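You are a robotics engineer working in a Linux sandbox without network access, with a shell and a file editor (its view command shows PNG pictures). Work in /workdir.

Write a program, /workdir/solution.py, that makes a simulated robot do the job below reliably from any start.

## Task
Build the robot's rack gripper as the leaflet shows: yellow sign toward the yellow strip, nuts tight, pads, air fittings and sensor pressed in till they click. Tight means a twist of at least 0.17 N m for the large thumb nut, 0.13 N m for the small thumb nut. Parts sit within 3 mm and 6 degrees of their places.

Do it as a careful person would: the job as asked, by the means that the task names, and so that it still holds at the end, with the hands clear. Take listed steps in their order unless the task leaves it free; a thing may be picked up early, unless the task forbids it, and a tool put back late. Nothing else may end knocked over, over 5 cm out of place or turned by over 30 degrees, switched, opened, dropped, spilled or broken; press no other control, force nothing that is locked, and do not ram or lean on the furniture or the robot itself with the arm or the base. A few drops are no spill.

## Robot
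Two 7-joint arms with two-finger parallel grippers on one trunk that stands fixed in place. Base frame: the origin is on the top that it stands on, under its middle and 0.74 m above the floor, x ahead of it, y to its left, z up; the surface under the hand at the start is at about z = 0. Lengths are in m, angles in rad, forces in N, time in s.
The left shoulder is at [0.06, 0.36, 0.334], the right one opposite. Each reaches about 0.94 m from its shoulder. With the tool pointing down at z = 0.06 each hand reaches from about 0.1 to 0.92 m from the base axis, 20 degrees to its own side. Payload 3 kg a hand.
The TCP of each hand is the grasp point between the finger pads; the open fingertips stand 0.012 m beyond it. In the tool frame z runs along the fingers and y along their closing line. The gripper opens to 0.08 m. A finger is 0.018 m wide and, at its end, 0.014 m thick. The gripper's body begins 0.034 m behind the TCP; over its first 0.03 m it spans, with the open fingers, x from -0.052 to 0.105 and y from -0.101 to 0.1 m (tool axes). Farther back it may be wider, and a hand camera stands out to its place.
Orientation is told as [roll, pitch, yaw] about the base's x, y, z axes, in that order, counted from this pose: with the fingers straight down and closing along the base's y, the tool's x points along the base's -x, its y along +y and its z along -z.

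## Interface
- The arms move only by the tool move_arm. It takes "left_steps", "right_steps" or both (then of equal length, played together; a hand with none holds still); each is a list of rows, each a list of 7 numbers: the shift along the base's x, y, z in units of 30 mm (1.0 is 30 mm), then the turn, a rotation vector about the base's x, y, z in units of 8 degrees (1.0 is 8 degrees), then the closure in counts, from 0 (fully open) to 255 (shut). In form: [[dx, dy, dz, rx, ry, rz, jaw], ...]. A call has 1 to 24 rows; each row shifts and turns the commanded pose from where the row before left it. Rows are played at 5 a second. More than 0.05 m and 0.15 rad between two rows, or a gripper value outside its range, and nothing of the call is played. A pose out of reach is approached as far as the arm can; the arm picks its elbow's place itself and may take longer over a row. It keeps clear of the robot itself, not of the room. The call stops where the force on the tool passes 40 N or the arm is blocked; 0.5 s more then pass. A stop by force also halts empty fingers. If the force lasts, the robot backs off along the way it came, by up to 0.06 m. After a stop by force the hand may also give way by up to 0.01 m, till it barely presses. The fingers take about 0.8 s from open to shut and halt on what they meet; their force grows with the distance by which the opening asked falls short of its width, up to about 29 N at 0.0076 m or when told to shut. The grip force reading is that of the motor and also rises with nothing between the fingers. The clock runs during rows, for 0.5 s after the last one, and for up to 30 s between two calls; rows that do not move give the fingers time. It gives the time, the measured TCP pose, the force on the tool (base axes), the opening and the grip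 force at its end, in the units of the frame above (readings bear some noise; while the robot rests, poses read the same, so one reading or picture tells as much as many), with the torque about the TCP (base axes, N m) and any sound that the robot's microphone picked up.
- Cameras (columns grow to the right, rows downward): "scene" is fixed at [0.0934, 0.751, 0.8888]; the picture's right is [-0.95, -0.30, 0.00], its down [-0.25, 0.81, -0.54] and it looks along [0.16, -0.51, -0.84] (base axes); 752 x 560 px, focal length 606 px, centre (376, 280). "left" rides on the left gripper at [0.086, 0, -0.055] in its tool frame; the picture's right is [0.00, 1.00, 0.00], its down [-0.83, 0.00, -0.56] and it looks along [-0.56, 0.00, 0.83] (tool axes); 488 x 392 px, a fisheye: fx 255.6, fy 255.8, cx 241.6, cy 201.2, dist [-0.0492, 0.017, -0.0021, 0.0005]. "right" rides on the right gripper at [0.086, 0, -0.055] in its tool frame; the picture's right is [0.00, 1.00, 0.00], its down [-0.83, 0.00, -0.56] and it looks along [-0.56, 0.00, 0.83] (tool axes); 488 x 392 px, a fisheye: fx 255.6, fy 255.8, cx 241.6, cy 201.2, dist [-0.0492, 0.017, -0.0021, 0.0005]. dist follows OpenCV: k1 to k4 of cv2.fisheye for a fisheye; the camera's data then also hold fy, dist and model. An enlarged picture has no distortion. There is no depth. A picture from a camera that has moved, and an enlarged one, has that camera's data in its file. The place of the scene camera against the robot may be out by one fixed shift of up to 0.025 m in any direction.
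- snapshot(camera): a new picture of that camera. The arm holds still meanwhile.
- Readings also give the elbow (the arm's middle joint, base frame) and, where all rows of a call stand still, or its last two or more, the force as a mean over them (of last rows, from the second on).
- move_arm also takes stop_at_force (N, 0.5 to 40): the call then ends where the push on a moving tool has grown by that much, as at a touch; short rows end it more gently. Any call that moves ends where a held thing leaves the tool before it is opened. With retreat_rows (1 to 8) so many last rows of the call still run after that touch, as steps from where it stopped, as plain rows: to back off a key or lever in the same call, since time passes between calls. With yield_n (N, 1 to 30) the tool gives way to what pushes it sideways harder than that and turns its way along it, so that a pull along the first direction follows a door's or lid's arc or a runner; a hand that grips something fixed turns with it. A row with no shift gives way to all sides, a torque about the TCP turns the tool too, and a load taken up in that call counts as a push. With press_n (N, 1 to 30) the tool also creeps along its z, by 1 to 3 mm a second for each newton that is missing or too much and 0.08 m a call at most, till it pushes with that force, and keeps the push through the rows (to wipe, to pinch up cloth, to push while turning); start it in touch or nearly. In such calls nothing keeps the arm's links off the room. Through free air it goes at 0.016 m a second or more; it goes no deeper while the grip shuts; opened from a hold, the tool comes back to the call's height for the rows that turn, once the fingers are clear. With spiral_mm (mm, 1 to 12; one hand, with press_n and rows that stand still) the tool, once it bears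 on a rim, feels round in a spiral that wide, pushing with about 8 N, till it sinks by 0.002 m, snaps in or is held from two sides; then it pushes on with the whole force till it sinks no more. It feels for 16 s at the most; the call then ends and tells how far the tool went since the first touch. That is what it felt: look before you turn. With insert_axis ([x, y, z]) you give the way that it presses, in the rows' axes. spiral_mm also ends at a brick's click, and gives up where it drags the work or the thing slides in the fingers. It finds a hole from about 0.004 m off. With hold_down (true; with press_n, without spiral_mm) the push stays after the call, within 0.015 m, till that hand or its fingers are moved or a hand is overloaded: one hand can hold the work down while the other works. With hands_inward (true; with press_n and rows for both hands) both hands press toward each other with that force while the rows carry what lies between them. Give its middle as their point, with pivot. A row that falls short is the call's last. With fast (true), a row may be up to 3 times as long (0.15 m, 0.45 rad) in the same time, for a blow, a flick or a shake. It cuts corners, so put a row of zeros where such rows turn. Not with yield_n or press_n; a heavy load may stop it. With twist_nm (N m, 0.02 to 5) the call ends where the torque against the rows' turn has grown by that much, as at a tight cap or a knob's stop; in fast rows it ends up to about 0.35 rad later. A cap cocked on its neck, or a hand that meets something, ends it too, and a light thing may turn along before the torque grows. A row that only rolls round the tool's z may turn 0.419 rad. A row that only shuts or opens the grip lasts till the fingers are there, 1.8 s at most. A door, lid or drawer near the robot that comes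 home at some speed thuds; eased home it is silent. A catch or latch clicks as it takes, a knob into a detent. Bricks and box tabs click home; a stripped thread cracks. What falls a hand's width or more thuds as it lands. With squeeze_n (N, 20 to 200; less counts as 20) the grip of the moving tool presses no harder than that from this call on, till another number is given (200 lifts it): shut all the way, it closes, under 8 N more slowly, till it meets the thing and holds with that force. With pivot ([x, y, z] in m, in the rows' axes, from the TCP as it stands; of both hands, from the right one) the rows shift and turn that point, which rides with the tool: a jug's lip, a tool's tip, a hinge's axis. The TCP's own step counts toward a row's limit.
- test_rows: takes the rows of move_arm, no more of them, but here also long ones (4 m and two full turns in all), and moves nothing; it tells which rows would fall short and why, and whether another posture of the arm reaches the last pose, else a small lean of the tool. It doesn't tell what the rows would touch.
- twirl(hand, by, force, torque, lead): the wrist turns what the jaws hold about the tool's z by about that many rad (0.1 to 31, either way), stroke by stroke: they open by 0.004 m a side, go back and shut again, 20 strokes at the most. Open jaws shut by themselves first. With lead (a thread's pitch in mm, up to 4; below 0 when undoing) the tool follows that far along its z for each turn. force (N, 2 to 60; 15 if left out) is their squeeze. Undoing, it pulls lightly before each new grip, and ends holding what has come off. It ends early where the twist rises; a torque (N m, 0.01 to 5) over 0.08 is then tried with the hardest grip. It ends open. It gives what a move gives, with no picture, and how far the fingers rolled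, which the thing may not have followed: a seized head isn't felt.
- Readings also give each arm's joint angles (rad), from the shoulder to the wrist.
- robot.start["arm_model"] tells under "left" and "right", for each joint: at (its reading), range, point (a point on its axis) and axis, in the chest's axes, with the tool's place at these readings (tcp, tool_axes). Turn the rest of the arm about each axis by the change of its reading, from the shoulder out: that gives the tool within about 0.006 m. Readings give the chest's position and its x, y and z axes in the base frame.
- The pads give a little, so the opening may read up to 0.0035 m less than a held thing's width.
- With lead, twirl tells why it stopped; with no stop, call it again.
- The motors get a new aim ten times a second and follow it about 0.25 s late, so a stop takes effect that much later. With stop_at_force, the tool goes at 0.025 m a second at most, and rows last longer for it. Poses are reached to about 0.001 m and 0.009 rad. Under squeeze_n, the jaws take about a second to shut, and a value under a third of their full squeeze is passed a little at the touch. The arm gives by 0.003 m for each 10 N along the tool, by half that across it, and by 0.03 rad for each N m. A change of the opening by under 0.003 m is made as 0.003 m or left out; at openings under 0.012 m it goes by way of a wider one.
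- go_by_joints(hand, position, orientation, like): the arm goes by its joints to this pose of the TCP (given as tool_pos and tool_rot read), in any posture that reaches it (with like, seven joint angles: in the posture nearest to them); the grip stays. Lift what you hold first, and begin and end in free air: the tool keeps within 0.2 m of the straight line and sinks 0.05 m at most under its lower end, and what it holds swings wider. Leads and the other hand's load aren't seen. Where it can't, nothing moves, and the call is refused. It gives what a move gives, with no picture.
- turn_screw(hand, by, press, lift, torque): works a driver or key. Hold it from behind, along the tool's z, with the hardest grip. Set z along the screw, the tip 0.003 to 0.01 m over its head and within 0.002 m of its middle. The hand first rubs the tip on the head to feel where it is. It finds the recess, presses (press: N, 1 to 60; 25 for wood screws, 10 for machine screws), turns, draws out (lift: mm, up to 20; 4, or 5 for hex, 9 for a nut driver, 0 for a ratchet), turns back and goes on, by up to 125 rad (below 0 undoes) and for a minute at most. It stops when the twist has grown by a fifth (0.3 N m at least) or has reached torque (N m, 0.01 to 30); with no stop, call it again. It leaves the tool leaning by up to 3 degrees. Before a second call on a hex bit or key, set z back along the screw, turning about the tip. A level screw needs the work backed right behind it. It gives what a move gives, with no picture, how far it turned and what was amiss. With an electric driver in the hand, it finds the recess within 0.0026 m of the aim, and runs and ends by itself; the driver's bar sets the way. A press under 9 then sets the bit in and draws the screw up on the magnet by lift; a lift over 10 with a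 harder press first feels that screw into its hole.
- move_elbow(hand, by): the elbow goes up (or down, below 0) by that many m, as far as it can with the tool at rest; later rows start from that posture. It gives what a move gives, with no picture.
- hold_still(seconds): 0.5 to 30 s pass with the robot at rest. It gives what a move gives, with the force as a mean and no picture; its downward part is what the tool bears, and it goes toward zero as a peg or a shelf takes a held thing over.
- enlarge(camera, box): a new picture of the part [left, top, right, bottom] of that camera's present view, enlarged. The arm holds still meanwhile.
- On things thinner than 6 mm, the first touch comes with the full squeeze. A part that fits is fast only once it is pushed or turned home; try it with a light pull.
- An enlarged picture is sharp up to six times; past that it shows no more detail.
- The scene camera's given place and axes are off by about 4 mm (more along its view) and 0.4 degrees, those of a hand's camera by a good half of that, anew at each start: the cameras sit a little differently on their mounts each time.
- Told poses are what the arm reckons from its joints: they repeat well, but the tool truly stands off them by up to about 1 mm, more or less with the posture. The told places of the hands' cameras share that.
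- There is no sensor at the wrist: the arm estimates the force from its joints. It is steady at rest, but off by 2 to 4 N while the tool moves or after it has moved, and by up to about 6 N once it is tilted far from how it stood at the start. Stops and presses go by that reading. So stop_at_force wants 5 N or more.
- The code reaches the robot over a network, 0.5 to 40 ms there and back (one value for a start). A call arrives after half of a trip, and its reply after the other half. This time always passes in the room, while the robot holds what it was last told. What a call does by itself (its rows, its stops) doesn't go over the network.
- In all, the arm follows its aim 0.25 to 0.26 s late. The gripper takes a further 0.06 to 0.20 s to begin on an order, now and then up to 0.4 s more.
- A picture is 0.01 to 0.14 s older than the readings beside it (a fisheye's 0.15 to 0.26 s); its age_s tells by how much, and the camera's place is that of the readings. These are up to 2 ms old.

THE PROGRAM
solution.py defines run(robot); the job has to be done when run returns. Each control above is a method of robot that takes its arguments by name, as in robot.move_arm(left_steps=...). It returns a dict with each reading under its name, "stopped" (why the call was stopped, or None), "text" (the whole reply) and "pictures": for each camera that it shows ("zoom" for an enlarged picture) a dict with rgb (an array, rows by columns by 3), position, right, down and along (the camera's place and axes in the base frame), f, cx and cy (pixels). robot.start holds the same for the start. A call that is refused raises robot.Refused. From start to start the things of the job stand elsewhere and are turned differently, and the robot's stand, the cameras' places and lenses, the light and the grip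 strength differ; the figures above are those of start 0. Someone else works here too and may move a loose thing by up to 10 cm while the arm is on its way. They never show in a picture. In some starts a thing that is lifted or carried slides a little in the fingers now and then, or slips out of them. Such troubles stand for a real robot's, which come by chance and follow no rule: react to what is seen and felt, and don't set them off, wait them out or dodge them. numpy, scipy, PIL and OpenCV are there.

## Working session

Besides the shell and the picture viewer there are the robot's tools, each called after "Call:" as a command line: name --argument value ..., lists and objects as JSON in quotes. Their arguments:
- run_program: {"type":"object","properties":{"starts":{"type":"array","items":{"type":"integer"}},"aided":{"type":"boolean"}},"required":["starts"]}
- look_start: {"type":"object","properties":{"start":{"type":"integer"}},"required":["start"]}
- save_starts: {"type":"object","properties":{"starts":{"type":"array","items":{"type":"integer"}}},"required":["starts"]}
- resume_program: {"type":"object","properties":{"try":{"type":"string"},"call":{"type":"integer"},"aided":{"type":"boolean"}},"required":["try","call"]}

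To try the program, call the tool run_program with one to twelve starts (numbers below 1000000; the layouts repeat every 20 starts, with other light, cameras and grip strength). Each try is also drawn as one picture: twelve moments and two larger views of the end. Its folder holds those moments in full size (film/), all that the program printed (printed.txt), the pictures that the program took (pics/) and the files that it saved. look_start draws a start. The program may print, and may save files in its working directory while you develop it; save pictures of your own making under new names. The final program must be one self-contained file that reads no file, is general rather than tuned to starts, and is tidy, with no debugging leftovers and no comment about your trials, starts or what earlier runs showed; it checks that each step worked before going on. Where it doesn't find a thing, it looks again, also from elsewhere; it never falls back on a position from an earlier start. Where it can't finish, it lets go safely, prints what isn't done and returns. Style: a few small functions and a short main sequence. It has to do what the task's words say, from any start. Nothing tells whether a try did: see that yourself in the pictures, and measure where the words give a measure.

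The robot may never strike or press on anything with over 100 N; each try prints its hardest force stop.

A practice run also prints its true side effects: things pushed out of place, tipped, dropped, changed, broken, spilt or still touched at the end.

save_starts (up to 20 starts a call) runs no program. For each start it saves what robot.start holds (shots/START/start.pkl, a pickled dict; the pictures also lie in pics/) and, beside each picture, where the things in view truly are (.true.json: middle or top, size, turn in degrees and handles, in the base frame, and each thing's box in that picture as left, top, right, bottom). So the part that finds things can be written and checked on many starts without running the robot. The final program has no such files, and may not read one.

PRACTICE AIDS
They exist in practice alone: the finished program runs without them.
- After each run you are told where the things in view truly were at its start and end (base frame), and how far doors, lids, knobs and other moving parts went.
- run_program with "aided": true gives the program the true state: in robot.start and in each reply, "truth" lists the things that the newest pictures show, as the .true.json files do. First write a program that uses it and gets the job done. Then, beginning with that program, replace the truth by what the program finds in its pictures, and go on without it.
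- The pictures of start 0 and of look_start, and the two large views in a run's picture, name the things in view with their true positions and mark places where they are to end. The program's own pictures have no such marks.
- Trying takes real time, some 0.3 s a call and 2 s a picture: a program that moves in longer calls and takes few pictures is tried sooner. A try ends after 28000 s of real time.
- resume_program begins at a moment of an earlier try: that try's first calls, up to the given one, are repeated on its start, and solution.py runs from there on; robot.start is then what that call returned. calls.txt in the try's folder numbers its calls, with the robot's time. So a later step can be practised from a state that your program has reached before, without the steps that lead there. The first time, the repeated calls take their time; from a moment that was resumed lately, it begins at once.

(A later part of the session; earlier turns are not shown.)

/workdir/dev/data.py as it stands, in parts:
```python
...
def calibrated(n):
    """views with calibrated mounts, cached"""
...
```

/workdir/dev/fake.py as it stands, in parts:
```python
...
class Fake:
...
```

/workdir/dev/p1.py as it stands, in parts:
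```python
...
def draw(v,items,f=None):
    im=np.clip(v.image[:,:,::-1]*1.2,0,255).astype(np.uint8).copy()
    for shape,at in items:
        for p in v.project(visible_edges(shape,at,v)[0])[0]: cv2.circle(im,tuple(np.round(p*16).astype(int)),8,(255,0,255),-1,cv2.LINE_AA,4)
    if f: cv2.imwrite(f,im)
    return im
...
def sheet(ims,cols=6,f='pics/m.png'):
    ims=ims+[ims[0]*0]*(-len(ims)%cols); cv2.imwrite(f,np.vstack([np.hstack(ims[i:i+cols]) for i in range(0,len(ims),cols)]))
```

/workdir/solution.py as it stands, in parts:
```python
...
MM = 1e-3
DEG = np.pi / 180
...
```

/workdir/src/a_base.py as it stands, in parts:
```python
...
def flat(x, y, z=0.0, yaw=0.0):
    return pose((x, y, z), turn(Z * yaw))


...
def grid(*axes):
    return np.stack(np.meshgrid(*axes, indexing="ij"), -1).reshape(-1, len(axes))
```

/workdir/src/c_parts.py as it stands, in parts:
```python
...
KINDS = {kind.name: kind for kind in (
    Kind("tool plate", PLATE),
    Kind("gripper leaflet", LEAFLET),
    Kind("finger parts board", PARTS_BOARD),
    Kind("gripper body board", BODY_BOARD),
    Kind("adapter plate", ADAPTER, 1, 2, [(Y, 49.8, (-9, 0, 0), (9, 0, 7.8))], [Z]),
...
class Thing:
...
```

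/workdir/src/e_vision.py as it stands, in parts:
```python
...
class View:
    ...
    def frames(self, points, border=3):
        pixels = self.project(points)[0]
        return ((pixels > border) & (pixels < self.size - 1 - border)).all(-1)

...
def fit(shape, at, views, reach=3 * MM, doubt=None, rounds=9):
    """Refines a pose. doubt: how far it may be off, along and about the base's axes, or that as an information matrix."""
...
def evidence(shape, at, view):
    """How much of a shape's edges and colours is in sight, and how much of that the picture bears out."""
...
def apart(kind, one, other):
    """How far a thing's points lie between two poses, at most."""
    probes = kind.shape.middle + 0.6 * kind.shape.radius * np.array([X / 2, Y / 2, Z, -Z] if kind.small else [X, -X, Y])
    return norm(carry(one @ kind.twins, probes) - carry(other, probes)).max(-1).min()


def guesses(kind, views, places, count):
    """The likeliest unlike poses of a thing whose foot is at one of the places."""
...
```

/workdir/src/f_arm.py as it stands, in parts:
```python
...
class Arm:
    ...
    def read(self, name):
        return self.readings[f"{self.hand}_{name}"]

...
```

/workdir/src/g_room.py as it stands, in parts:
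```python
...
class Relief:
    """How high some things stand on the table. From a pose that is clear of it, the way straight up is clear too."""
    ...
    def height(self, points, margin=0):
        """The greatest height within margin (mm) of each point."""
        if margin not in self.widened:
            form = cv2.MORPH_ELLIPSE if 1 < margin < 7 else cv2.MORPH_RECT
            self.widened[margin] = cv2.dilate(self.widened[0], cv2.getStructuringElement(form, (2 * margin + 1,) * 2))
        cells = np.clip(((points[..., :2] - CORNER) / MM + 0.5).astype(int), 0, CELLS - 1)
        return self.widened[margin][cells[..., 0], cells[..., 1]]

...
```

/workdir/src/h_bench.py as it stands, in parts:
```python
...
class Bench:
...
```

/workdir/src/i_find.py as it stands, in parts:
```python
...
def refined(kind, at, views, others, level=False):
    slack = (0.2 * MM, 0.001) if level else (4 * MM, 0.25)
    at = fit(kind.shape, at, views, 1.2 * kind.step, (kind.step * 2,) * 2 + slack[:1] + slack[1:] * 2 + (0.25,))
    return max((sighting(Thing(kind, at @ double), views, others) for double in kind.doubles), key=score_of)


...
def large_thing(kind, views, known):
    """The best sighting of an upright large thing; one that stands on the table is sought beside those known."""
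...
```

```bash
cd /workdir; cat src/i_find.py; cat dev/trace.py
```

```text
# ---------------------------------------------------------------- finding the things

SMALL_KINDS = [kind for kind in KINDS.values() if kind.small]
LEVELS = {KINDS[name]: level * MM for name, level in (("tool plate", 0), ("adapter plate", 18), ("gripper body", 11),
                                                      ("gripper leaflet", 0), ("finger parts board", 0), ("gripper body board", 0))}
Sighting = namedtuple("Sighting", "score share thing")
score_of = attrgetter("score")


def loose_marks(view, things):
    """The pixels on edges that belong to none of these things."""
    claimed = np.zeros(view.size[::-1], np.uint8)
    width = int(np.ceil(2.5 + 2.5 * MM / view.pixel_size(view.on_level(view.size / 2, 0))))
    for shape, at in [(thing.shape, thing.at) for thing in things] + [screen[:2] for screen in view.screens]:
        lines = view.project(carry(at, shape.edge[shape.edges_from(carry(inverse(at), view.eye))]))[0]
        for pixel in lines[(abs(lines) < 2000).all(1)].astype(int):
            cv2.circle(claimed, pixel.tolist(), width, 1, -1)
        for patch in shape.cover:
            pixels, depth = view.project(carry(at, patch))
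            if depth.min() > 0.02:
                outline = cv2.convexHull(pixels.astype(np.int32))
                cv2.polylines(cv2.fillConvexPoly(claimed, outline, 1), [outline], True, 1, 2 * width)
    return (view.edges[0] > 0.55) & (claimed == 0)


def sighting(thing, views, others):
    """Weighs a pose by the views, and by whether the thing then rests on something, neither sunk nor afloat."""
    seen, found = sum(evidence(thing.shape, thing.at, view) for view in views) + (1e-6, 0)
    points = carry(thing.at, thing.kind.bulk)
    gaps = np.min([points[:, 2]] + [other.shape.distance(carry(inverse(other.at), points)) for other in others
                                    if norm(other.middle - thing.middle) < other.shape.radius + thing.shape.radius], axis=0)
    doubt = np.clip(2 * (gaps < -1.5 * MM).mean() - 0.06, 0, 0.25) + 0.1 * np.clip(gaps.min() / (2 * MM) - 1, 0, 1)
    share = found / seen - doubt * thing.kind.small
    return Sighting((share - 0.45) * seen, share, thing)


def refined(kind, at, views, others, level=False):
    slack = (0.2 * MM, 0.001) if level else (4 * MM, 0.25)
    at = fit(kind.shape, at, views, 1.2 * kind.step, (kind.step * 2,) * 2 + slack[:1] + slack[1:] * 2 + (0.25,))
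    return max((sighting(Thing(kind, at @ double), views, others) for double in kind.doubles), key=score_of)


def polished(thing, views, others):
    """The best that comes of fitting a thing anew from poses round about its own."""
    starts = [nudged(thing.at, np.append(0 * axis, 0.2 * axis), thing.middle) for axis in (X, Y, Z, -X, -Y, -Z)]
    starts += [thing.at @ double for double in thing.kind.doubles]
    return max((refined(thing.kind, at, views, others) for at in starts), key=score_of)


def overlap(one, other):
    if norm(one.middle - other.middle) > one.shape.radius + other.shape.radius:
        return False
    sunk = [(b.shape.distance(carry(inverse(b.at) @ a.at, a.shape.cloud)) < -MM).mean() for a, b in ((one, other), (other, one))]
    return max(sunk) > 0.04 or norm(one.middle - other.middle) < 9 * MM


def places_for(kind, view, middle, radius, others):
    """Spots round a point, on the table or on what stands there, where the view shows a sign of such a thing."""
    relief, places = Relief(others), middle * (1, 1, 0) + grid(*[np.arange(-radius, radius, kind.step)] * 2, [0])
    places = places[norm((places - middle)[:, :2]) < radius]
    levels = np.round([relief.height(places + step) for step in grid(*[(-0.4, 0, 0.4)] * 2, [0]) * kind.shape.radius], 3)
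    places = np.unique(np.concatenate([places + Z * level[:, None] for level in np.sort(levels, axis=0)[::4]]), axis=0)
    places = places[view.frames(places + 10 * MM * Z)]
    columns, rows = view.project(places + 10 * MM * Z)[0].astype(int).T
    tints, signs = np.bincount(kind.shape.tint + 1)[1:], [loose_marks(view, others)]
    if len(tints) and kind.small:
        signs.append(cv2.morphologyEx((view.tints[tints.argmax()] > 0.5).astype(np.uint8), cv2.MORPH_OPEN, np.ones((2, 2))))
    distances = [cv2.distanceTransform(1 - sign.astype(np.uint8), cv2.DIST_L2, 3)[rows, columns] for sign in signs]
    return places[np.max(distances, axis=0) * view.pixel_size(middle) < 0.45 * kind.shape.radius]


def recognise(kinds, views, middle, radius, others):
    """The things of these kinds that lie within a radius of a point, among some others that are known."""
    found, things = [], []
    for kind in kinds:
        places = places_for(kind, views[0], middle, radius + 5 * MM, others)
        found += [refined(kind, at, views, others) for at in guesses(kind, views, places, 12 if kind.small else 4)]
    for _, share, thing in sorted(found, key=score_of, reverse=True):
        if share > 0.45 and not any(overlap(thing, other) for other in things):
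            _, share, thing = polished(thing, views, others)
            things += [thing] * bool(share > 0.56 and not any(overlap(thing, other) for other in things))
    return [thing for thing in things if norm((thing.middle - middle)[:2]) < radius]


def inspect(bench, point, kind):
    """Looks closely at a place from all sides, and notes what lies there: small parts, or else a thing of this kind."""
    kinds, radius, span = (SMALL_KINDS, 50 * MM, 0.15) if kind.small else ([kind], 40 * MM, 0.24)
    point = np.append(point[:2], 15 * MM)
    views = bench.look_round(point, span, 0.23 if kind.small else 0.26)
    others = [thing for thing in bench.things if thing.fitted or thing.kind not in kinds]
    found = recognise(kinds, views, point, radius, others)
    bench.forget([old for old in bench.things if old not in others and (
        norm((old.middle - point)[:2]) < radius - 6 * MM or any(overlap(old, new) for new in found))])
    bench.things += found


def overview(bench, offset):
    """Pictures of the whole table from high up, each with the arm that took it."""
    left, right = bench.arms
    pictures = []
    for arm, x, y, tilt, distance, span in ((right, 0.4, -0.25, CAMERA_SLANT, 0.42, 0.48), (right, 0.4, 0.1, CAMERA_SLANT, 0.42, 0.48),
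                                            (right, 0.52, 0.1, 0.2, 0.52, 0.8), (left, 0.4, 0.45, CAMERA_SLANT, 0.42, 0.48)):
        point = np.array([x, y, 0]) + offset
        bench.use(arm)
        bench.travel(arm, aimed(point, 0, tilt, distance), 0.33)
        pictures.append((arm, arm.picture(point - X * 0.08 * (span < 0.5), span)))
    return pictures


def large_thing(kind, views, known):
    """The best sighting of an upright large thing; one that stands on the table is sought beside those known."""
    places = grid(np.arange(0.1, 0.75, kind.step), np.arange(-0.45, 0.7, kind.step), [LEVELS[kind]])
    places = places[Relief([thing for thing in known if thing.kind.floor and kind.floor]).height(places, 50) == 0]
    poses = [at for view in views for at in guesses(kind, [view], places[view.frames(places)], 4)]
    poses = [at for number, at in enumerate(poses) if all(apart(kind, at, other) > kind.step for other in poses[:number])]
    best = max((refined(kind, at, views, [], True) for at in poses), key=score_of)
    return max(best, refined(kind, best.thing.at, views, [], True), key=score_of)


def cloth_heap(views):
    """A heap that holds whatever the views show of the cloth."""
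    points = []
    for view in views:
        mask = cv2.morphologyEx((view.tints[TINTS.index("teal")] > 0.5).astype(np.uint8), cv2.MORPH_OPEN, np.ones((13, 13)))
        points += list(view.on_level(np.argwhere(mask)[::7, ::-1].astype(float), 0.03)[:, :2] / MM)
    if len(points) < 30:
        return []
    rim = np.array(points)[ConvexHull(points).vertices]
    layers = [np.insert(rim.mean(0) + share * (rim - rim.mean(0)), 2, z, 1) for share, z in ((1.05, 0), (1.05, 50), (0.6, 145))]
    return [Thing(Kind("cloth", Shape([("teal", np.vstack(layers))], spacing=10)), np.eye(4))]


def unexplained(views, things):
    """Points of the table where the views show something unknown, and how strongly; straight lines hardly count."""
    points, weights = [], []
    for view in views:
        marks = loose_marks(view, things + FRAME_POSTS)
        total, *lean = (cv2.blur((marks * part).astype(np.float32), (21, 21))
                        for part in (1, np.cos(2 * view.edges[1]), np.sin(2 * view.edges[1])))
        points.append(view.on_level(np.argwhere(marks)[:, ::-1].astype(float), 15 * MM))
        weights.append((total - np.hypot(*lean))[marks])
    points, weights = np.concatenate(points), np.concatenate(weights)
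    inside = ((points[:, :2] > (0.06, -0.44)) & (points[:, :2] < (0.68, 0.66))).all(1)
    return points, weights * inside * (Relief(FRAME_POSTS).height(points, 25) == 0)


def find_large_things(bench, views, kinds):
    for kind in kinds:
        bench.forget(bench.loose(kind))
        if not any(thing.kind is kind for thing in bench.things):
            _, share, thing = large_thing(kind, views, bench.things)
            bench.things += [thing] * bool(share > (0.4 if kind.floor else 0.6))
        for view in views:
            view.screens += [(thing.shape, thing.at, MM) for thing in bench.loose(kind) if not kind.floor]


def find_plate(bench, views):
    _, share, plate = max((large_thing(KINDS["tool plate"], [view], []) for view in views), key=score_of)
    if share < 0.45:
        raise Trouble("the tool plate isn't in sight")
    if bench.plate is None:
        bench.plate, plate.fitted = plate, True
        bench.things.append(plate)
    bench.shift_work(plate.at @ inverse(bench.plate.at))


def survey(bench, offset=0 * X):
    """Finds the things on the table, and sets the hands' cameras right by the plate."""
    pictures = overview(bench, offset)
    views = [view for _, view in pictures]
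    bench.things = [thing for thing in bench.things if thing.kind.name in KINDS] + cloth_heap(views)
    find_plate(bench, views)
    find_large_things(bench, views[:3], [KINDS["gripper leaflet"]])
    for arm in bench.arms:
        close = bench.look_round(bench.plate.middle, 0.25, 0.25, [arm])
        for view in close:
            view.screens += [(thing.shape, thing.at, MM) for thing in bench.things if thing.fitted and thing is not bench.plate]
        bench.shift_work(arm.calibrate(close, bench.plate.at) @ inverse(bench.plate.at))
    for arm, view in pictures:
        view.camera = view.tool @ arm.mount
    find_large_things(bench, views, LEVELS)
    visited = []
    while any(sum(thing.kind is kind for thing in bench.things) < kind.count for kind in SMALL_KINDS) and len(visited) < 16:
        points, weights = unexplained(views[:2] + views[3:], bench.things)
        weights *= norm(points[:, None] - np.array(visited + [9 * X])).min(1) > 35 * MM
        if weights.max() < 0.04:
            break
        near = points[(norm(points - points[weights.argmax()]) < 50 * MM) & (weights > min(0.1, 0.7 * weights.max()))]
        visited.append((near.min(0) + near.max(0)) / 2)
        inspect(bench, visited[-1], SMALL_KINDS[0])

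import sys, pickle, json
np.set_printoptions(precision=1, suppress=True, linewidth=220)
TRACE = open("trace.txt", "w", buffering=1)
def tr(*a): print(*a, file=TRACE)
def fmt(T):
    y, t = yaw_and_tilt(T); return f"{T[:3,3]*1000} y{y/DEG:.0f} t{(t[:2]/DEG).round().astype(int)}"
def show(at): return f"{at[:3,3]*1000} rpy {Rotation.from_matrix(at[:3,:3]).as_euler('xyz',degrees=True)}"
def _stack():
    f, names = sys._getframe(2), []
    while f and f.f_code.co_name != "run":
        if f.f_code.co_name not in ("play", "call", "<genexpr>", "<listcomp>", "<lambda>", "_call", "_test"): names.append(f.f_code.co_name)
        f = f.f_back
    return ">".join(names[:4][::-1])
NCALL = [0]
def _wrap():
    call = Arm.call
    def _call(self, control, **kw):
        NCALL[0] += 1
        try: r = call(self, control, **kw)
        except Trouble as e: tr(NCALL[0], _stack(), control, "REFUSED", e, kw); raise
        opt = {k: v for k, v in kw.items() if not k.endswith("_steps") and k not in ("hand", "camera", "box")}
        n = len(kw.get(self.hand + "_steps", []))
        extra = [l for l in r["text"].split("\n") if not l.startswith(("left_", "right_", "time_s", "chest", "left joints", "right joints", "stops so", "truth", "stopped"))]
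        if control == "test_rows":
            if "every row is" not in r["text"]: tr(NCALL[0], _stack(), "TEST", n, r["text"][:230].replace("\n", " "))
            return r
        if control == "enlarge": tr(NCALL[0], _stack(), "PIC"); return r
        tr(NCALL[0], f"{r['time_s']:.0f}s", _stack(), self.hand[0], n or control, opt or "", fmt(self.tool), "F", np.array(self.read("force")), "Tz", self.read("wrist_torque")[2],
           f"gap {self.gap*1000:.1f}", "q", self.joints if "travel" in _stack() else "", ("STOP " + r["stopped"][:110]) if r["stopped"] else "", " ".join(extra)[:200])
        return r
    Arm.call = _call
_wrap()
```

```bash
cd /workdir; cat dev/lab.py dev/lab2.py dev/x6.py
```

```text
import pickle
np.set_printoptions(precision=2,suppress=True,linewidth=170)
def show(at): return f"{at[:3,3]*1000} rpy {Rotation.from_matrix(at[:3,:3]).as_euler('xyz',degrees=True)}"
class Lab:
    def __init__(s,robot,corr=None):
        s.robot=robot; robot.start.setdefault('arm_model',ARM_MODEL); robot.start['pictures']={h:LENS for h in HANDS}
        s.readings=dict(robot.start); s.L,s.R=[Arm(robot,h,s.readings) for h in HANDS]; s.n=0; s.log=[]
        for a in (s.L,s.R):
            a.jaw=int(round(255*(1-min(a.gap/OPEN,1)))) if a.read('grip_force')<5 else 255
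            if corr: a.mount=pose(np.array(corr[a.hand][:3])*MM,turn(np.array(corr[a.hand][3:])*DEG))@CAMERA
    def truth(s,name): return [t for t in s.robot.start['truth'] if t['name']==name]
    def say(s,tag,a,r=None):
        r=r or s.readings
        extra=[l for l in r['text'].split('\n') if not l.startswith(('left_','right_','time_s','chest','left joints','right joints'))]
        print(f"[{tag}] t={s.readings['time_s']} {a.hand} {a.tool[:3,3]*1000} F={a.read('force')} T={a.read('wrist_torque')} gap={a.gap*1000:.1f} gf={a.read('grip_force')} stop={(r['stopped'] or '')[:70]}",[e for e in extra if not e.startswith(('stop'))])
    def go(s,a,G,high=0.22):
        A=a.tool
        path=[A,shifted(A,Z*max(0,high-A[2,3])),shifted(G,Z*max(0,high-G[2,3])),G] if high else [A,G]
        rows=a.rows([p for l in zip(path,path[1:]) for p in between(*l)])
        big=[]
        for p,q in zip(path,path[1:]): big.append([*map(float,(q-p)[:3,3]/.03),*map(float,turn_between(p,q)/(8*DEG)),a.jaw])
        t=s.robot.test_rows(**{a.hand+'_steps':big})['text']
        if 'every row' in t: r=a.play(rows)
        else:
            print('  (jump)',t[:150]); a.move(path[1]); s.jump(a,path[2] if high else G); r=a.move(G)
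        if r['stopped']: s.say('go',a,r)
    def jump(s,a,G):
        K=a.kinematics; q=K.postures(G); u,e,w,T=K.skeleton(q)
        i=np.argmax(np.minimum(K.slack(q),0.3)+e[:,2]-0.05*abs(q[:,2])-0.05*abs(q[:,4])); a.jump(G,q[i])
    def park(s,a): s.go(a,pose((0.25,0.68 if a is s.L else -0.68,0.40),lean(60*DEG if a is s.L else -60*DEG)),0.3)
    def viewpose(s,P,yaw,tilt,dist): R=lean(yaw*DEG,tilt*DEG); return pose(np.array(P)-R@(CAMERA[:3,3]+dist*CAMERA[:3,2]),R)
    def pic(s,a,P,span,items=()):
        v=a.picture(np.array(P),span); s.log.append((v.__dict__|dict(screens=[]),a.tool,a.gap)); return v
    def draw(s,v,items,tag=''):
        im=np.clip(v.image[:,:,::-1]*1.2,0,255).astype(np.uint8).copy()
        for shape,at in items:
            for p in v.project(visible_edges(shape,at,v)[0])[0]: cv2.circle(im,tuple(np.round(p*16).astype(int)),8,(255,0,255),-1,cv2.LINE_AA,4)
        cv2.imwrite(f'd{s.n:03d}_{tag}.png',im); s.n+=1
    def calibrate(s,a,plate,views):
        vs,ts=[],[]
        for yaw,tilt in views:
            s.go(a,s.viewpose(carry(plate,PLATE.middle),yaw,tilt,0.25),0); vs.append(s.pic(a,carry(plate,PLATE.middle),0.25)); ts.append(a.tool)
        plate=a.calibrate(vs,ts,plate); C=a.mount@inverse(CAMERA)
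        print(a.hand,'C',(C[:3,3]*1000).tolist(),(Rotation.from_matrix(C[:3,:3]).as_rotvec()/DEG).tolist(),'plate',show(plate))
        for v,t in zip(vs,ts):
            v.camera=t@C@inverse(t)@v.camera; print('   resid',show(inverse(plate)@fit(PLATE,plate,[v],1.5*MM)))
        return plate
    def locate(s,a,shape,at,views,span=0.08,doubt=None,tag='',reach=3*MM,dist=0.15):
        vs=[]
        for yaw,tilt in views:
            s.go(a,s.viewpose(carry(at,shape.middle),yaw,tilt,dist),0); vs.append(s.pic(a,carry(at,shape.middle),span))
        ats=at if isinstance(at,list) else [at]
        at=fit(shape,at,vs,reach,doubt)
        print(tag,'at',show(at),[np.round(edge_support(shape,at,v),3).tolist() for v in vs])
        for v in vs: s.draw(v,[(shape,at)],tag)
        return at
    def inhand(s,a,shape,rel,span=0.07,tag='held'):
        at=a.tool@rel; v=s.pic(a,carry(at,shape.middle),span); new=fit(shape,at,[v],2*MM,[1.0*MM]*3+[0.1]*3)
        print(tag,'moved in hand (tool axes)',a.tool[:3,:3].T@(carry(new,shape.middle)-carry(at,shape.middle))*1000,a.tool[:3,:3].T@turn_between(at,new)/DEG,np.round(edge_support(shape,new,v),3))
        s.draw(v,[(shape,new)],tag); return inverse(a.tool)@new
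    def save(s): pickle.dump(s.log,open('log.pkl','wb'))

class Lab2(Lab):
    def __init__(s,robot,state=None,corr=None):
        super().__init__(robot,corr); s.b=Bench(robot); 
        for a,o in zip(s.b.arms,(s.L,s.R)): a.jaw,a.mount=o.jaw,o.mount
        s.L,s.R=s.b.arms; s.readings=s.L.readings
    def up(s,n,x,y,z,yaw):
        k=KINDS[n]; t=Thing(k,flat(x*MM,y*MM,z*MM,yaw*DEG)); s.b.things.append(t); return t
    def put(s,n,at): t=Thing(KINDS[n],np.array(at)); s.b.things.append(t); return t
    def hover(s,a,tool,least=0.03): return shifted(tool,Z*max(least,0.010-s.b.relief().room(carry(tool,a.outline()),7)))
    def settle(s,a,G,point=(0,0,0),tol=0.3,tries=8):
        es=[]
        for _ in range(tries):
            e=(carry(a.tool,point)-carry(G,point))*1000; w=norm(turn_between(a.tool,G)); es.append(f'{e}/{w*1000:.0f}')
            if norm(e[:2])<tol and abs(e[2])<1 and w<0.012: break
            a.move(between(a.tool,G,1)[0] if len(es)==1 else pose((a.tool+0.6*(G-a.tool))[:3,3],turn(0.6*turn_between(a.tool,G))@a.tool[:3,:3]))
        print('   settle',' '.join(es))
    def pick(s,m,span=0.08,doubt=[1.5*MM]*3+[0.03]*3):
        a,t,b=m.arm,m.thing,s.b; b.use(a); a.grip(m.opening); G=t.at@m.grip
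        f=lambda T:(np.round(yaw_and_tilt(T)[0]/DEG),np.round(yaw_and_tilt(T)[1]/DEG),T[:3,3]*1000)
        print('PICK',t.kind.name,a.hand,round(m.cost,2),f(G),f(m.goal@m.grip))
        b.travel(a,s.hover(a,G),then=[G]); v=s.pic(a,t.middle,span); new=fit(t.shape,t.at,[v],3*MM,doubt)
        print('  refit',(carry(new,t.shape.middle)-t.middle)*1000,turn_between(t.at,new)/DEG,np.round(edge_support(t.shape,new,v),3)); t.at=new; s.draw(v,[(t.shape,new)],'pre')
        G=t.at@m.grip; a.move(shifted(G,Z*0.012)); r=a.move(G,stop_at_force=10); s.settle(a,G,tol=0.6); s.say('at',a,r)
        r=a.grip(0); s.say('grip',a,r); a.held=t; a.hold=inverse(a.tool)@t.at
        a.hold=shifted(a.hold,-Y*(a.hold@m.grip)[1,3]); 
        r=a.move(s.hover(a,a.tool,0.05),step=15*MM); s.say('lift',a,r)
        a.hold=s.inhand(a,t.shape,a.hold,span)
    def present(s,m,rise,span=0.09,base=None,off=(0,0,0)):
        a,t,b=m.arm,m.thing,s.b; G=m.goal@inverse(a.hold); G0=shifted(G,Z*rise)
        b.travel(a,s.hover(a,G0,0.005),then=[G]); a.move(shifted(G0,Z*0.003))
        a.hold=s.inhand(a,t.shape,a.hold,span); goal=m.goal
        if base is not None:
            v=s.pic(a,goal[:3,3],0.12); v.screens.append((t.shape,a.tool@a.hold,MM)); new=fit(base.shape,base.at,[v],2*MM,[MM,MM,0.3*MM,.001,.001,.004])
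            goal=new@inverse(base.at)@goal; print('  target moved',(goal-m.goal)[:3,3]*1000); s.draw(v,[(base.shape,new)],'base')
        if len(t.kind.twins)==ROUND:
            now=a.tool@a.hold; goal=pose(goal[:3,3],aligning(now[:3,2],goal[:3,2])@now[:3,:3])
        G=shifted(goal@inverse(a.hold),np.array(off)*MM); s.settle(a,shifted(G,Z*(rise+0.001)),a.hold[:3,3]); s.say('over',a); s.goal=goal
        return G
    def where(s,a,tag=''): print('   part vs goal',tag,(a.tool@a.hold-s.goal)[:3,3]*1000,turn_between(s.goal,a.tool@a.hold)/DEG)
    def release(s,m,at=None):
        a,t=m.arm,m.thing; r=a.grip(max(m.width+0.008,0.013)); s.say('open',a,r); t.at=m.goal if at is None else at; a.held=None
        a.move(s.hover(a,a.tool,0.04))
    def check(s,m,span=0.09):
        a,t=m.arm,m.thing; v=s.pic(a,t.middle,span); new=fit(t.shape,t.at,[v],3*MM,[.0005,.0005,.004,.05,.05,.05]); s.draw(v,[(t.shape,new)],'done')
        print('  ends',(new-t.at)[:3,3]*1000,turn_between(t.at,new)/DEG,np.round(edge_support(t.shape,new,v),3))
    def lying(s,a,n,c,z):
        k=KINDS[n]; c=np.array([*c,z])*MM; s.b.use(a); s.b.travel(a,s.viewpose(c,0,20,0.17),0.1); v=s.pic(a,c,0.08)
        cands=[pose(c,turn(Z*y*DEG)@turn(X*90*DEG))@pose(-k.shape.middle) for y in range(0,360,15)]
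        cands=[fit(k.shape,at,[v],2*MM,[.002,.002,.0003,.01,.01,.2]) for at in cands]
        at=max(cands,key=lambda at:edge_support(k.shape,at,v)[1]); s.draw(v,[(k.shape,at)],'lying'); print(n,repr(at.round(5).tolist())); return s.put(n,at)
    def dump(s,name='state.pkl'): pickle.dump([(t.kind.name,t.at) for t in s.b.things],open(name,'wb'))
    def load(s,f):
        for n,at in pickle.load(open(f,'rb')): s.put(n,at)
        return s.b.all('tool plate')[0]
    def start0(s):
        P=s.up('tool plate',383.2,194.8,-0.4,-83.4); s.up('finger parts board',352,-40,0,-90); s.up('gripper leaflet',643,116,0,-91); s.up('gripper body board',335,450,0,-107)
        s.up('adapter plate',400,431,18,-107); s.up('gripper body',299,533,11,-117); s.up('gripper finger',386,27,11,116); s.up('gripper finger',406,-30,11,-159)
        s.up('large thumb nut',223,-42,0,0); s.up('large thumb nut',216,4,0,0); s.up('small thumb nut',290,-175,0,0); s.up('small thumb nut',220,-176,0,0)
        s.put('rack sensor',P.at@flat(.046,-.047,.0253)); return P
CORR={'left':[0.669,0.442,2.080,-0.068,0.144,-0.077],'right':[0.095,0.355,-0.892,0.158,-0.112,0.019]}

def run(robot):
    b=Lab2(robot); L,R=b.L,b.R; P=b.start0(); A=b.b.all; b.b.things.pop(); b.up('rack sensor',444,-100,15,0)
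    b.put('finger pad',[[-0.86278, 0.00336, 0.50558, 0.38419], [0.50558, 0.00284, 0.86277, -0.11448], [0.00146, 0.99999, -0.00415, 0.01731], [0.0, 0.0, 0.0, 1.0]])
    b.put('finger pad',[[0.99971, 8e-05, -0.02419, 0.43517], [-0.02419, -9e-05, -0.99971, -0.13404], [-8e-05, 1.0, -9e-05, 0.0173], [0.0, 0.0, 0.0, 1.0]])
    b.put('red air fitting',[[-0.2026, -0.00266, -0.97926, 0.35083], [-0.97926, 0.00055, 0.2026, -0.11791], [-0.0, 1.0, -0.00272, 0.01782], [0.0, 0.0, 0.0, 1.0]])
    b.put('green air fitting',[[0.0597,0.49466,-0.86703,0.4367],[-0.0648,-0.86483,-0.49786,-0.21779],[-0.99611,0.08591,-0.01958,0.00678],[0,0,0,1]])
    b.b.use(L); P.at=b.calibrate(L,P.at,[(0,34),(40,0),(-45,0),(-120,10)]); R.strain=lambda *a,**k:np.inf
    b.b.things.remove(A('small thumb nut')[0])
    def lower(m,T):
        a=m.arm
        r=a.move(shifted(T,-Z*0.002),step=1.5*MM,stop_at_force=9); b.say('down',a,r); a.stay(2); b.where(a)
        if (a.tool-T)[2,3]>0.003:
            pass
            r=a.move(shifted(a.tool,Z*((T-a.tool)[2,3]-0.002)),step=1.5*MM,stop_at_force=9); b.say('down',a,r); b.where(a)
    def tr(a,name): return [(t['centre'],t['yaw']) for t in robot.snapshot(camera=a.hand)['truth'] if name in t['name'] and t['centre'][2]>0.025]
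    def nut(name,goal,twins,rise,base,half,pitch,width):
        t=A(name)[0]; g=t.kind.grips; keep=(norm(g[0][:,:2,3])<1e-4)&(g[0][:,2,2]<-0.9999)&(abs(g[0][:,2,3]-t.shape.corners[:,2].max()-0.003)<0.0016)&(abs(g[0][:,1,0])<1e-3)
        t.kind.grips=[c[keep] for c in g]; fouls.cache_clear(); print('grips',keep.sum())
        m=plan_move(b.b,t,[(0,goal@t.kind.twins[twins])],2*DEG); a=m.arm; b.pick(m)
        T=b.present(m,rise,base=base); b.where(a)
        r=a.move(shifted(T,Z*0.002),step=1.2*MM,stop_at_force=6); b.say('down',a,r); a.stay(2); b.where(a); print(tr(a,name))
        mid=pose(b.goal[:3,3]+Z*(a.tool[2,3]-b.goal[2,3]),lean(yaw_and_tilt(a.tool)[0]))
        at=lambda ang,dz=0:pose(mid[:3,3]-Z*dz,turn(Z*ang*DEG)@mid[:3,:3])
        spin=lambda ang,n:[[0,0,0,0,0,ang/n/8,a.jaw]]*n
        r=a.play(spin(-half,7),press_n=4,twist_nm=0.2); b.say('turn',a,r); total=half
        for k in range(40):
            z=pitch*MM*total/360
            a.jaw=int(255*(1-(width+.006)/.08)); rows=spin(0,2)+a.rows([at(0,z)]+between(at(0,z),at(half,z))[1::2]+[at(half,z)]); rows=spin(0,2)+a.rows(between(a.tool,at(half,z))); a.jaw=255; a.play(rows+spin(0,3)); F0=a.read('wrist_torque')[2]; y0=yaw_and_tilt(a.tool)[0]
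            r=a.play(spin(-2*half,int(np.ceil(2*half/20))),twist_nm=0.3); done=wrap(y0-yaw_and_tilt(a.tool)[0])/DEG; total+=done
            b.say(f'stroke {k} {done:.0f} {total:.0f} T0={F0}',a,r)
            if k%6==5: print(tr(a,name))
            if r['stopped']: break
        print(tr(a,name))
        for k in range(16):
            if k%8==0:
                a.grip(width+0.006); a.move(at(0,z),at(half,z)); a.grip(0); b.say('regrip',a); print(tr(a,name))
            r=a.play(spin(-3,1)+spin(0,1)); b.say(f'tighten {yaw_and_tilt(a.tool)[0]/DEG:.1f}',a,r)
            if 'heard' in r: break
        a.grip(width+0.006); a.move(at(0,z),at(half,z)); y0=yaw_and_tilt(a.tool)[0]
        r=a.call('twirl',hand=a.hand,by=0.6,force=30,torque=0.3,lead=pitch); b.say(f'twirl {wrap(y0-yaw_and_tilt(a.tool)[0])/DEG}',a,r); a.jaw=int(255*(1-a.gap/.08))
        print(tr(a,name),tr(a,'plate'),tr(a,'body'))
        b.release(m); b.check(m)
    for name,z,rise in (('adapter plate',.0243,.029),('gripper body',.0323,.021)):
        t=A(name)[0]; m=plan_move(b.b,t,[(0,P.at@flat(0,0,z)@t.kind.twins)],2*DEG); a=m.arm; b.pick(m,0.18,[2*MM,2*MM,MM,.003,.003,.03])
        lower(m,b.present(m,rise,0.18)); b.release(m); b.check(m,0.18)
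    nut('large thumb nut',P.at@flat(.058,0,.0383),[0,12],0.015,None,75,1.0,0.0244)
    B=A('gripper body')[0]; t=A('gripper finger')[0]
    m=plan_move(b.b,t,[(0,B.at@flat(0,.035,.040)@t.kind.twins)]); b.pick(m); lower(m,b.present(m,0.021,base=B)); b.release(m); b.check(m)
    nut('small thumb nut',B.at@flat(0,.020,.048),[6,18],0.013,B,38,0.8,0.0192)
    F=t; t=A('finger pad')[1]
    m=plan_move(b.b,t,[(0,F.at@flat(0,.020,.030)@t.kind.twins)]); a=m.arm; b.pick(m); T=b.present(m,0.019,base=F)
    r=a.move(shifted(T,-Z*0.003),step=1.2*MM,stop_at_force=7); b.say('down',a,r); a.stay(2); b.where(a)
    r=a.stay(3,press_n=28,spiral_mm=3,insert_axis=[0,0,-1]); b.say('spiral',a,r); b.where(a)
    b.release(m); b.check(m); print(tr(a,'pad'),tr(a,'finger'))
    b.dump(); b.save()
```

```bash
cd /workdir; cat dev/load.py dev/fake.py dev/data.py dev/p1.py dev/p2.py dev/p6.py dev/y1.py dev/mt.py; ls runs | tail -40; du -sh runs; df -h . | tail -1
```

```text
import glob,pickle,json,sys,time
exec(''.join(open(f).read() for f in sorted(glob.glob('/workdir/src/*.py'))))
np.set_printoptions(precision=2,suppress=True,linewidth=170)
exec(open('/workdir/dev/load.py').read())
class Fake:
    class Refused(Exception): pass
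    def __init__(s,n): s.start=pickle.load(open(f'/workdir/shots/{n%20}/start.pkl','rb'))
def truths(n):
    T=[]
    for f in glob.glob(f'/workdir/shots/{n}/pics/*.true.json'):
        for t in json.load(open(f))['things']:
            if not any(o['name']==t['name'] and norm(np.array(o['centre'])-t['centre'])<0.004 for o in T): T.append(t)
    return T
def fmt(T):
    y, t = yaw_and_tilt(T); return f"{(T[:3,3]*1000).round()} y{y/DEG:.0f} t{(t[:2]/DEG).round().astype(int)}"
exec(open('/workdir/dev/fake.py').read())
import os
RUNS={10:'019_start10',**{s%100:f'020_start{s}' for s in (*range(100,110),111,112)}}
for d in sorted(glob.glob('/workdir/runs/021_start*')): RUNS[int(d.split('start')[1])%20]=os.path.basename(d)
def dataset(n):
    d='/workdir/runs/'+RUNS[n]; J=json.load(open(d+'/log.json')); out=[]
    for l,f in zip(J['log'],sorted(glob.glob(d+'/pics/*zoom.png'))):
        p=json.load(open(f[:-4]+'.json')); p['rgb']=cv2.imread(f)[:,:,::-1].copy(); l=dict(l,pic=p,file=f); out.append(l)
    return out,J['truth']
def calibrated(n):
    """views with calibrated mounts, cached"""
    L,T=dataset(n); f=f'/workdir/dev/cal{n}.pkl'
    if not os.path.exists(f):
        b=Bench(Fake(n)); t=[t for t in T if t['name']=='tool plate'][0]; P=flat(*t['centre'][:2],0,t['yaw']*DEG)@flat(0,.003); M={}
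        for a in b.arms:
            M['plate'+a.hand]=a.calibrate([View(l['pic'],CAMERA,l['gap']) for l in L if l['tag']=='cal' and l['hand']==a.hand],P); M[a.hand]=a.mount
        pickle.dump(M,open(f,'wb'))
    M=pickle.load(open(f,'rb'))
    for l in L: l['view']=View(l['pic'],M[l['hand']],l['gap'])
    return L,T,M
exec(open('/workdir/dev/data.py').read())
def draw(v,items,f=None):
    im=np.clip(v.image[:,:,::-1]*1.2,0,255).astype(np.uint8).copy()
    for shape,at in items:
        for p in v.project(visible_edges(shape,at,v)[0])[0]: cv2.circle(im,tuple(np.round(p*16).astype(int)),8,(255,0,255),-1,cv2.LINE_AA,4)
    if f: cv2.imwrite(f,im)
    return im
if __name__=='__main__':
  for n in map(int,sys.argv[1:]):
    L,T=dataset(n); V=[View(l['pic'],CAMERA,l['gap']) for l in L[:4]]
    for name,z,vs in (('tool plate',0,[1]),('finger parts board',0,[0,1]),('gripper body board',0,[3]),('adapter plate',.018,[3]),('gripper body',.011,[3]),('gripper leaflet',0,[2])):
        k=KINDS[name]; t0=time.time(); res=[]
        for i in vs:
            v=V[i]; P=grid(np.arange(0.1,0.75,k.step),np.arange(-0.45,0.7,k.step),[z]); P=P[v.frames(P)]
            for s,at in guesses(k,[v],P,4):
                at=fit(k.shape,at,[v],1.2*k.step,(.02,.02,.001,.002,.002,.2)); e=evidence(k.shape,at,v); res.append((2*e[1]-e[0],e[1]/max(e[0],1e-9),s,at))
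        res.sort(key=lambda r:-r[0]); t=[t for t in T if t['name']==name][0]; at=res[0][3]
        other=[r for r in res if apart(k,r[3],at)>0.02]
        print(n,f"{name:20s} {time.time()-t0:.1f}s d",((carry(at,k.shape.middle)-t['centre'])*1000).round(),round(wrap(heading(at[:,0])-t['yaw']*DEG)/DEG),np.array(res[0][:3]),np.array(other[0][:3]) if other else '')
def crop(v,shape,at,size=300,span=None):
    c=carry(at,shape.middle); px=v.project(c)[0]; half=(span or shape.radius*1.25)/v.pixel_size(c); k=size/2/half
    A=np.array([[k,0,size/2-k*px[0]],[0,k,size/2-k*px[1]]]); im=cv2.warpAffine(np.clip(v.image[:,:,::-1]*1.4,0,255).astype(np.uint8),A,(size,size),flags=cv2.INTER_CUBIC)
    P,Tn,_=visible_edges(shape,at,v)
    if len(P):
        reach=max(1.5,0.6*MM/v.pixel_size(c)); _,o,s=v.find_edges(P,Tn,reach); s=s*np.exp(-.7*(o/reach)**2)
        for p,q in zip(v.project(P)[0]*k+A[:,2],s): cv2.circle(im,tuple(np.round(p*16).astype(int)),16,(255,int(255*q),int(255*(1-q))) ,-1,cv2.LINE_AA,4)
    return im
def sheet(ims,cols=6,f='pics/m.png'):
    ims=ims+[ims[0]*0]*(-len(ims)%cols); cv2.imwrite(f,np.vstack([np.hstack(ims[i:i+cols]) for i in range(0,len(ims),cols)]))
_n=__name__; __name__='x'; exec(open('/workdir/dev/p1.py').read()); __name__=_n
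def bigs(n,L,T,M):
    b=Bench(Fake(n))
    for t in T:
        k=KINDS.get(t['name'])
        if k and not k.small:
            at=flat(*t['centre'][:2],t['foot_top_z'][0],t['yaw']*DEG)
            b.things.append(Thing(k,M['plateright'] if k.name=='tool plate' else at))
    return b
def tiltof(at): return np.arccos(at[2,2])/DEG
def centre(th):
    return th.middle
def match(th,T):
    c=[(norm(th.middle-t['centre']),t) for t in T if t['name']==th.kind.name]; d,t=min(c,key=lambda x:x[0])
    return d*1000,tiltof(th.at)-t['tilt'],t
if __name__=='__main__':
  for n in map(int,sys.argv[1:]):
    L,T,M=calibrated(n); b=bigs(n,L,T,M)
    for tag in sorted({l['tag'] for l in L if l['tag'].startswith('spot')}):
        ls=[l for l in L if l['tag']==tag]; V=[l['view'] for l in ls]; c=np.array(ls[0]['point']); t0=time.time()
        F=small_things(b,V,c,0.055)
        print(n,tag,len(V),f'{time.time()-t0:.1f}s',[t['name'] for t in T if t['name'] in KINDS and KINDS[t['name']].small and norm((c-t['centre'])[:2])<0.052])
        for s in F[:5]:
            d,dt,t=match(s.thing,T); print(f"    {s.thing.kind.name:18s} {s.score:.2f} {s.share:.2f} d={d:.0f} dt={dt:.0f}")
_n=__name__; __name__='x'; exec(open('/workdir/dev/p2.py').read()); __name__=_n
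ims=[]
for n in map(int,sys.argv[1:]):
    L,T,M=calibrated(n); b=Bench(Fake(n)); t0=time.time()
    pics=[(b.arms[l['hand']=='right'],View(l['pic'],CAMERA,l['gap'])) for l in L[:4]]
    U=[v for _,v in pics]; b.things=cloth_heap(U); find_plate(b,U); find_large_things(b,U[:3],[KINDS['gripper leaflet']]); s=f'{n} pl {match(b.plate,T)[0]:.0f} lf {match(b.things[-1],T)[0]:.0f}'; b.plate.at=M['plateright']; V=[l['view'] for l in L[:4]]; find_large_things(b,V,LEVELS); s+=f' {time.time()-t0:.0f}s'
    for th in b.things:
        if th.kind in LEVELS and not th.fitted:
            d,_,t=match(th,T); s+=f" {th.kind.name[-8:-3]} {d:.1f}/{wrap(2*(heading(th.at[:,0])-t['yaw']*DEG))/2/DEG:.0f}"
    P,crowd=unexplained(V[:2]+V[3:],b.things); P=P[crowd>0]; crowd=(crowd[crowd>0]*1000).astype(int)
    S=np.array([t['centre'] for t in T if t['name'] in KINDS and KINDS[t['name']].small]); D=norm((P[:,None]-S)[...,:2])
    print(s,'least crowd',min(crowd[D[:,j]<0.025].max(initial=0) for j in range(len(S))),'false',crowd[D.min(1)>0.05].max(initial=0),len(b.things),flush=True)
    im=np.zeros((350,600,3),np.uint8); h=b.relief().widened[0][100:800:2,450:1650:2]; im[...]=np.clip(h*3000,0,150)[...,None]
    for p,c in zip(P,crowd): im[int(p[0]*500),int((p[1]+.45)*500)]=(0,255,255) if c>=70 else (255,100,0)
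    cv2.imwrite(f'/workdir/pics/u{n}.png',im)

import json
def run(robot):
    b=Bench(robot); L,R=b.arms; log=[]; truth={}
    def note(ts):
        for t in ts:
            if not any(o['name']==t['name'] and norm(np.array(o['centre'])-t['centre'])<0.004 for o in truth.values()): truth[len(truth)]=t
    note(robot.start['truth'])
    orig=Arm.picture
    def picture(self,point,span):
        v=orig(self,point,span); log.append(dict(tag=tag,hand=self.hand,gap=self.gap,point=list(map(float,point)),span=span)); note(self.readings['truth']); return v
    Arm.picture=picture
    T=lambda n:[t for t in truth.values() if t['name']==n]
    for a in b.arms: a.move(shifted(a.tool,Z*0.05))
    tag='tile'
    for a,y in ((R,-0.25),(R,0.1),(L,0.45)):
        b.use(a); b.travel(a,aimed(np.array([0.40,y,0]),0,CAMERA_SLANT,0.42),0.33); a.picture(np.array([0.32,y,0]),0.48)
        if y==0.1:
            b.travel(a,aimed(np.array([0.52,y,0]),0,0.2,0.52),0.33); a.picture(np.array([0.52,y,0]),0.8)
    t=T('gripper leaflet')[0]; b.things.append(Thing(KINDS['gripper leaflet'],flat(*t['centre'][:2],0,t['yaw']*DEG)))
    t=T('tool plate')[0]; plate=flat(*t['centre'][:2],0,t['yaw']*DEG)@flat(0,0.003); b.things.append(Thing(KINDS['tool plate'],plate))
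    try:
        for a in (L,R):
            tag='cal'; a.calibrate(b.look_round(a,carry(plate,PLATE.middle),0.25,0.25,3),plate)
            if a is L:
                for n in ('adapter plate','gripper body'):
                    tag=n; b.look_round(L,np.array(T(n)[0]['centre']),0.2,0.25,2)
        pts=np.array([t['centre'] for t in truth.values() if max(t.get('size',[1]))<0.06]); k=0
        while len(pts):
            p=pts[np.argmin(pts[:,1])]; near=norm((pts-p)[:,:2])<0.085
            c=(pts[near].min(0)+pts[near].max(0))/2; c[2]=0.015; pts=pts[norm((pts-c)[:,:2])>0.046] if (norm((p-c)[:2])<=0.046) else pts[~near]
            tag=f'spot{k}'; k+=1; b.look_round(b.handiest_arm(c),c,0.15,0.23,2)
    except Trouble as e: print('TROUBLE',e)
    json.dump(dict(log=log,truth=list(truth.values())),open('log.json','w'),default=lambda o:o.tolist())
    print(len(log),'pictures',b.arms[0].readings['time_s'])
import sys,cv2,numpy as np
# mt.py out cols scale files...
out,cols,sc=sys.argv[1],int(sys.argv[2]),float(sys.argv[3])
ims=[cv2.imread(f) for f in sys.argv[4:]]
ims=[cv2.resize(i,None,fx=sc,fy=sc,interpolation=cv2.INTER_AREA if sc<1 else cv2.INTER_CUBIC) for i in ims]
h=max(i.shape[0] for i in ims); w=max(i.shape[1] for i in ims)
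rows=(len(ims)+cols-1)//cols
M=np.zeros((h*rows,w*cols,3),np.uint8)
for k,i in enumerate(ims):
    M[k//cols*h:k//cols*h+i.shape[0],k%cols*w:k%cols*w+i.shape[1]]=i
    cv2.putText(M,sys.argv[4+k].split('/')[-1][:-4],(k%cols*w+3,k//cols*h+14),0,0.45,(255,0,255),1)
cv2.imwrite(out,M)
002_start1
003_start12
004_start12
005_start12
006_start4
007_start0
008_start0
009_start0
010_start0
011_start0
012_start0
013_start0
014_start10
014_start2
014_start3
014_start8
016_start10
017_start10
018_start0
018_start1
019_start10
020_start100
020_start101
020_start102
020_start103
020_start104
020_start105
020_start106
020_start107
020_start108
020_start109
020_start111
020_start112
021_start113
021_start114
021_start115
021_start116
021_start117
021_start118
021_start119
696M	runs
/dev/vda        252G  2.2G   79G   3% /
```

View /workdir/start0/pics/000_scene.png

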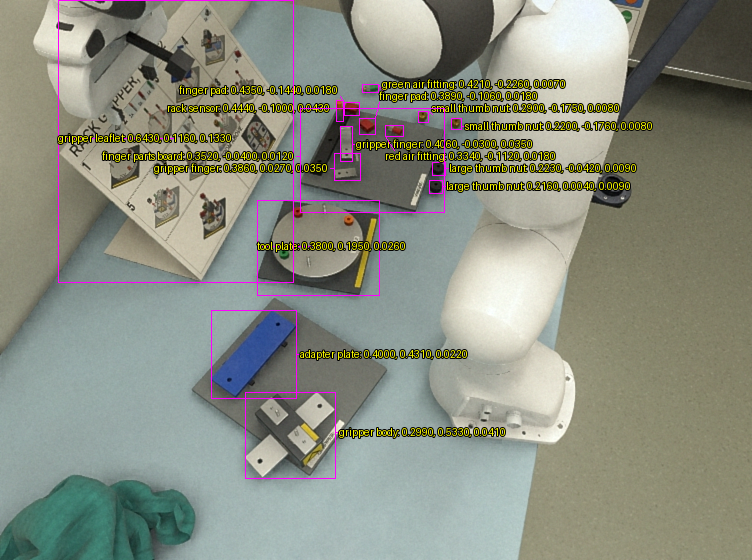

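```bash
cd /workdir; export OPENBLAS_NUM_THREADS=1; cat > dev/p7.py <<'EOF'
_n=__name__; __name__='x'; exec(open('/workdir/dev/p2.py').read()); __name__=_n
ims=[]
for n in map(int,sys.argv[1:]):
    L,T,M=calibrated(n); V=[l['view'] for l in L[:4]]; k=KINDS['gripper leaflet']
    t=[t for t in T if t['name']==k.name][0]; at=flat(*t['centre'][:2],0,t['yaw']*DEG)
    s=refined(k,at,V,[],True); print(n,'true',round(s.score,3),round(s.share,2),[evidence(k.shape,s.thing.at,v).round(2).tolist() for v in V])
    b=Bench(Fake(n)); b.things=[Thing(KINDS['tool plate'],M['plateright'])]
    places = grid(np.arange(0.1, 0.75, k.step), np.arange(-0.45, 0.7, k.step), [0]); places=places[Relief(b.things).height(places,50)==0]
    for i,v in enumerate(V):
        G=guesses(k,[v],places[v.frames(places)],12)
        print('  ',i,[(round(apart(k,g,at)*1000)) for g in G])
    w=large_thing(k,V,b.things); print('  best',round(w.score,3),round(w.share,2),round(apart(k,w.thing.at,at)*1000))
    ims+=[draw(V[2],[(k.shape,w.thing.at)])]
sheet(ims,3)
EOF
python3 dev/p7.py 13 7 2
```

```text
13 true 0.678 0.93 [[0.02, 0.02], [0.26, 0.25], [0.89, 0.82], [0.25, 0.23]]
   0 [404, 668, 640, 716, 547, 676, 586, 260, 546, 381, 386, 739]
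   1 [556, 228, 597, 553, 515, 302, 778, 295, 789, 425, 446, 240]
   2 [20, 30, 48, 136, 60, 353, 140, 369, 123, 341, 380, 347]
   3 [134, 306, 435, 419, 286, 457, 135, 336, 282, 597, 326, 149]
  best 0.09 0.53 137
7 true 0.815 0.93 [[0.0, 0.0], [0.19, 0.17], [1.3, 1.22], [0.21, 0.18]]
   0 [415, 384, 310, 675, 392, 684, 718, 334, 292, 648, 710, 661]
   1 [329, 481, 546, 415, 348, 499, 162, 522, 442, 456, 315, 309]
   2 [23, 76, 430, 164, 40, 93, 442, 339, 399, 65, 354, 328]
   3 [426, 117, 149, 415, 328, 179, 309, 771, 305, 492, 667, 780]
  best 0.814 0.93 2
2 true 0.644 0.91 [[0.02, 0.02], [0.27, 0.25], [0.88, 0.78], [0.24, 0.23]]
   0 [503, 521, 514, 670, 334, 745, 361, 750, 577, 485, 718, 576]
   1 [407, 463, 717, 708, 865, 721, 506, 549, 384, 723, 399, 466]
   2 [11, 109, 24, 347, 119, 94, 92, 46, 114, 415, 392, 340]
   3 [257, 230, 462, 219, 641, 242, 354, 460, 273, 468, 565, 371]
  best 0.656 0.91 1
```

```bash
cd /workdir; export OPENBLAS_NUM_THREADS=1; cat > dev/p7.py <<'EOF'
_n=__name__; __name__='x'; exec(open('/workdir/dev/p2.py').read()); __name__=_n
for n in map(int,sys.argv[1:]):
    L,T,M=calibrated(n); V=[l['view'] for l in L[:4]]; k=KINDS['gripper leaflet']
    t=[t for t in T if t['name']==k.name][0]; at=flat(*t['centre'][:2],0,t['yaw']*DEG)
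    rng=np.random.default_rng(0); out=[]
    starts=[at@flat(*rng.uniform(-.018,.018,2),0,rng.uniform(-4,4)*DEG) for _ in range(12)]
    for reach,rounds in ((13,9),(25,14),(35,14)):
        ok=0
        for s in starts:
            f=fit(k.shape,s,V,reach*MM,(k.step*2,)*2+(.0002,.001,.001,.25),rounds); ok+=apart(k,f,at)<0.005
        out.append(ok)
    print(n,out)
EOF
python3 dev/p7.py 13 7 2 5 9 11
```

```text
13 [np.int64(5), np.int64(10), np.int64(11)]
7 [np.int64(6), np.int64(11), np.int64(12)]
2 [np.int64(5), np.int64(10), np.int64(11)]
5 [np.int64(6), np.int64(10), np.int64(12)]
9 [np.int64(6), np.int64(12), np.int64(12)]
11 [np.int64(7), np.int64(11), np.int64(12)]
```

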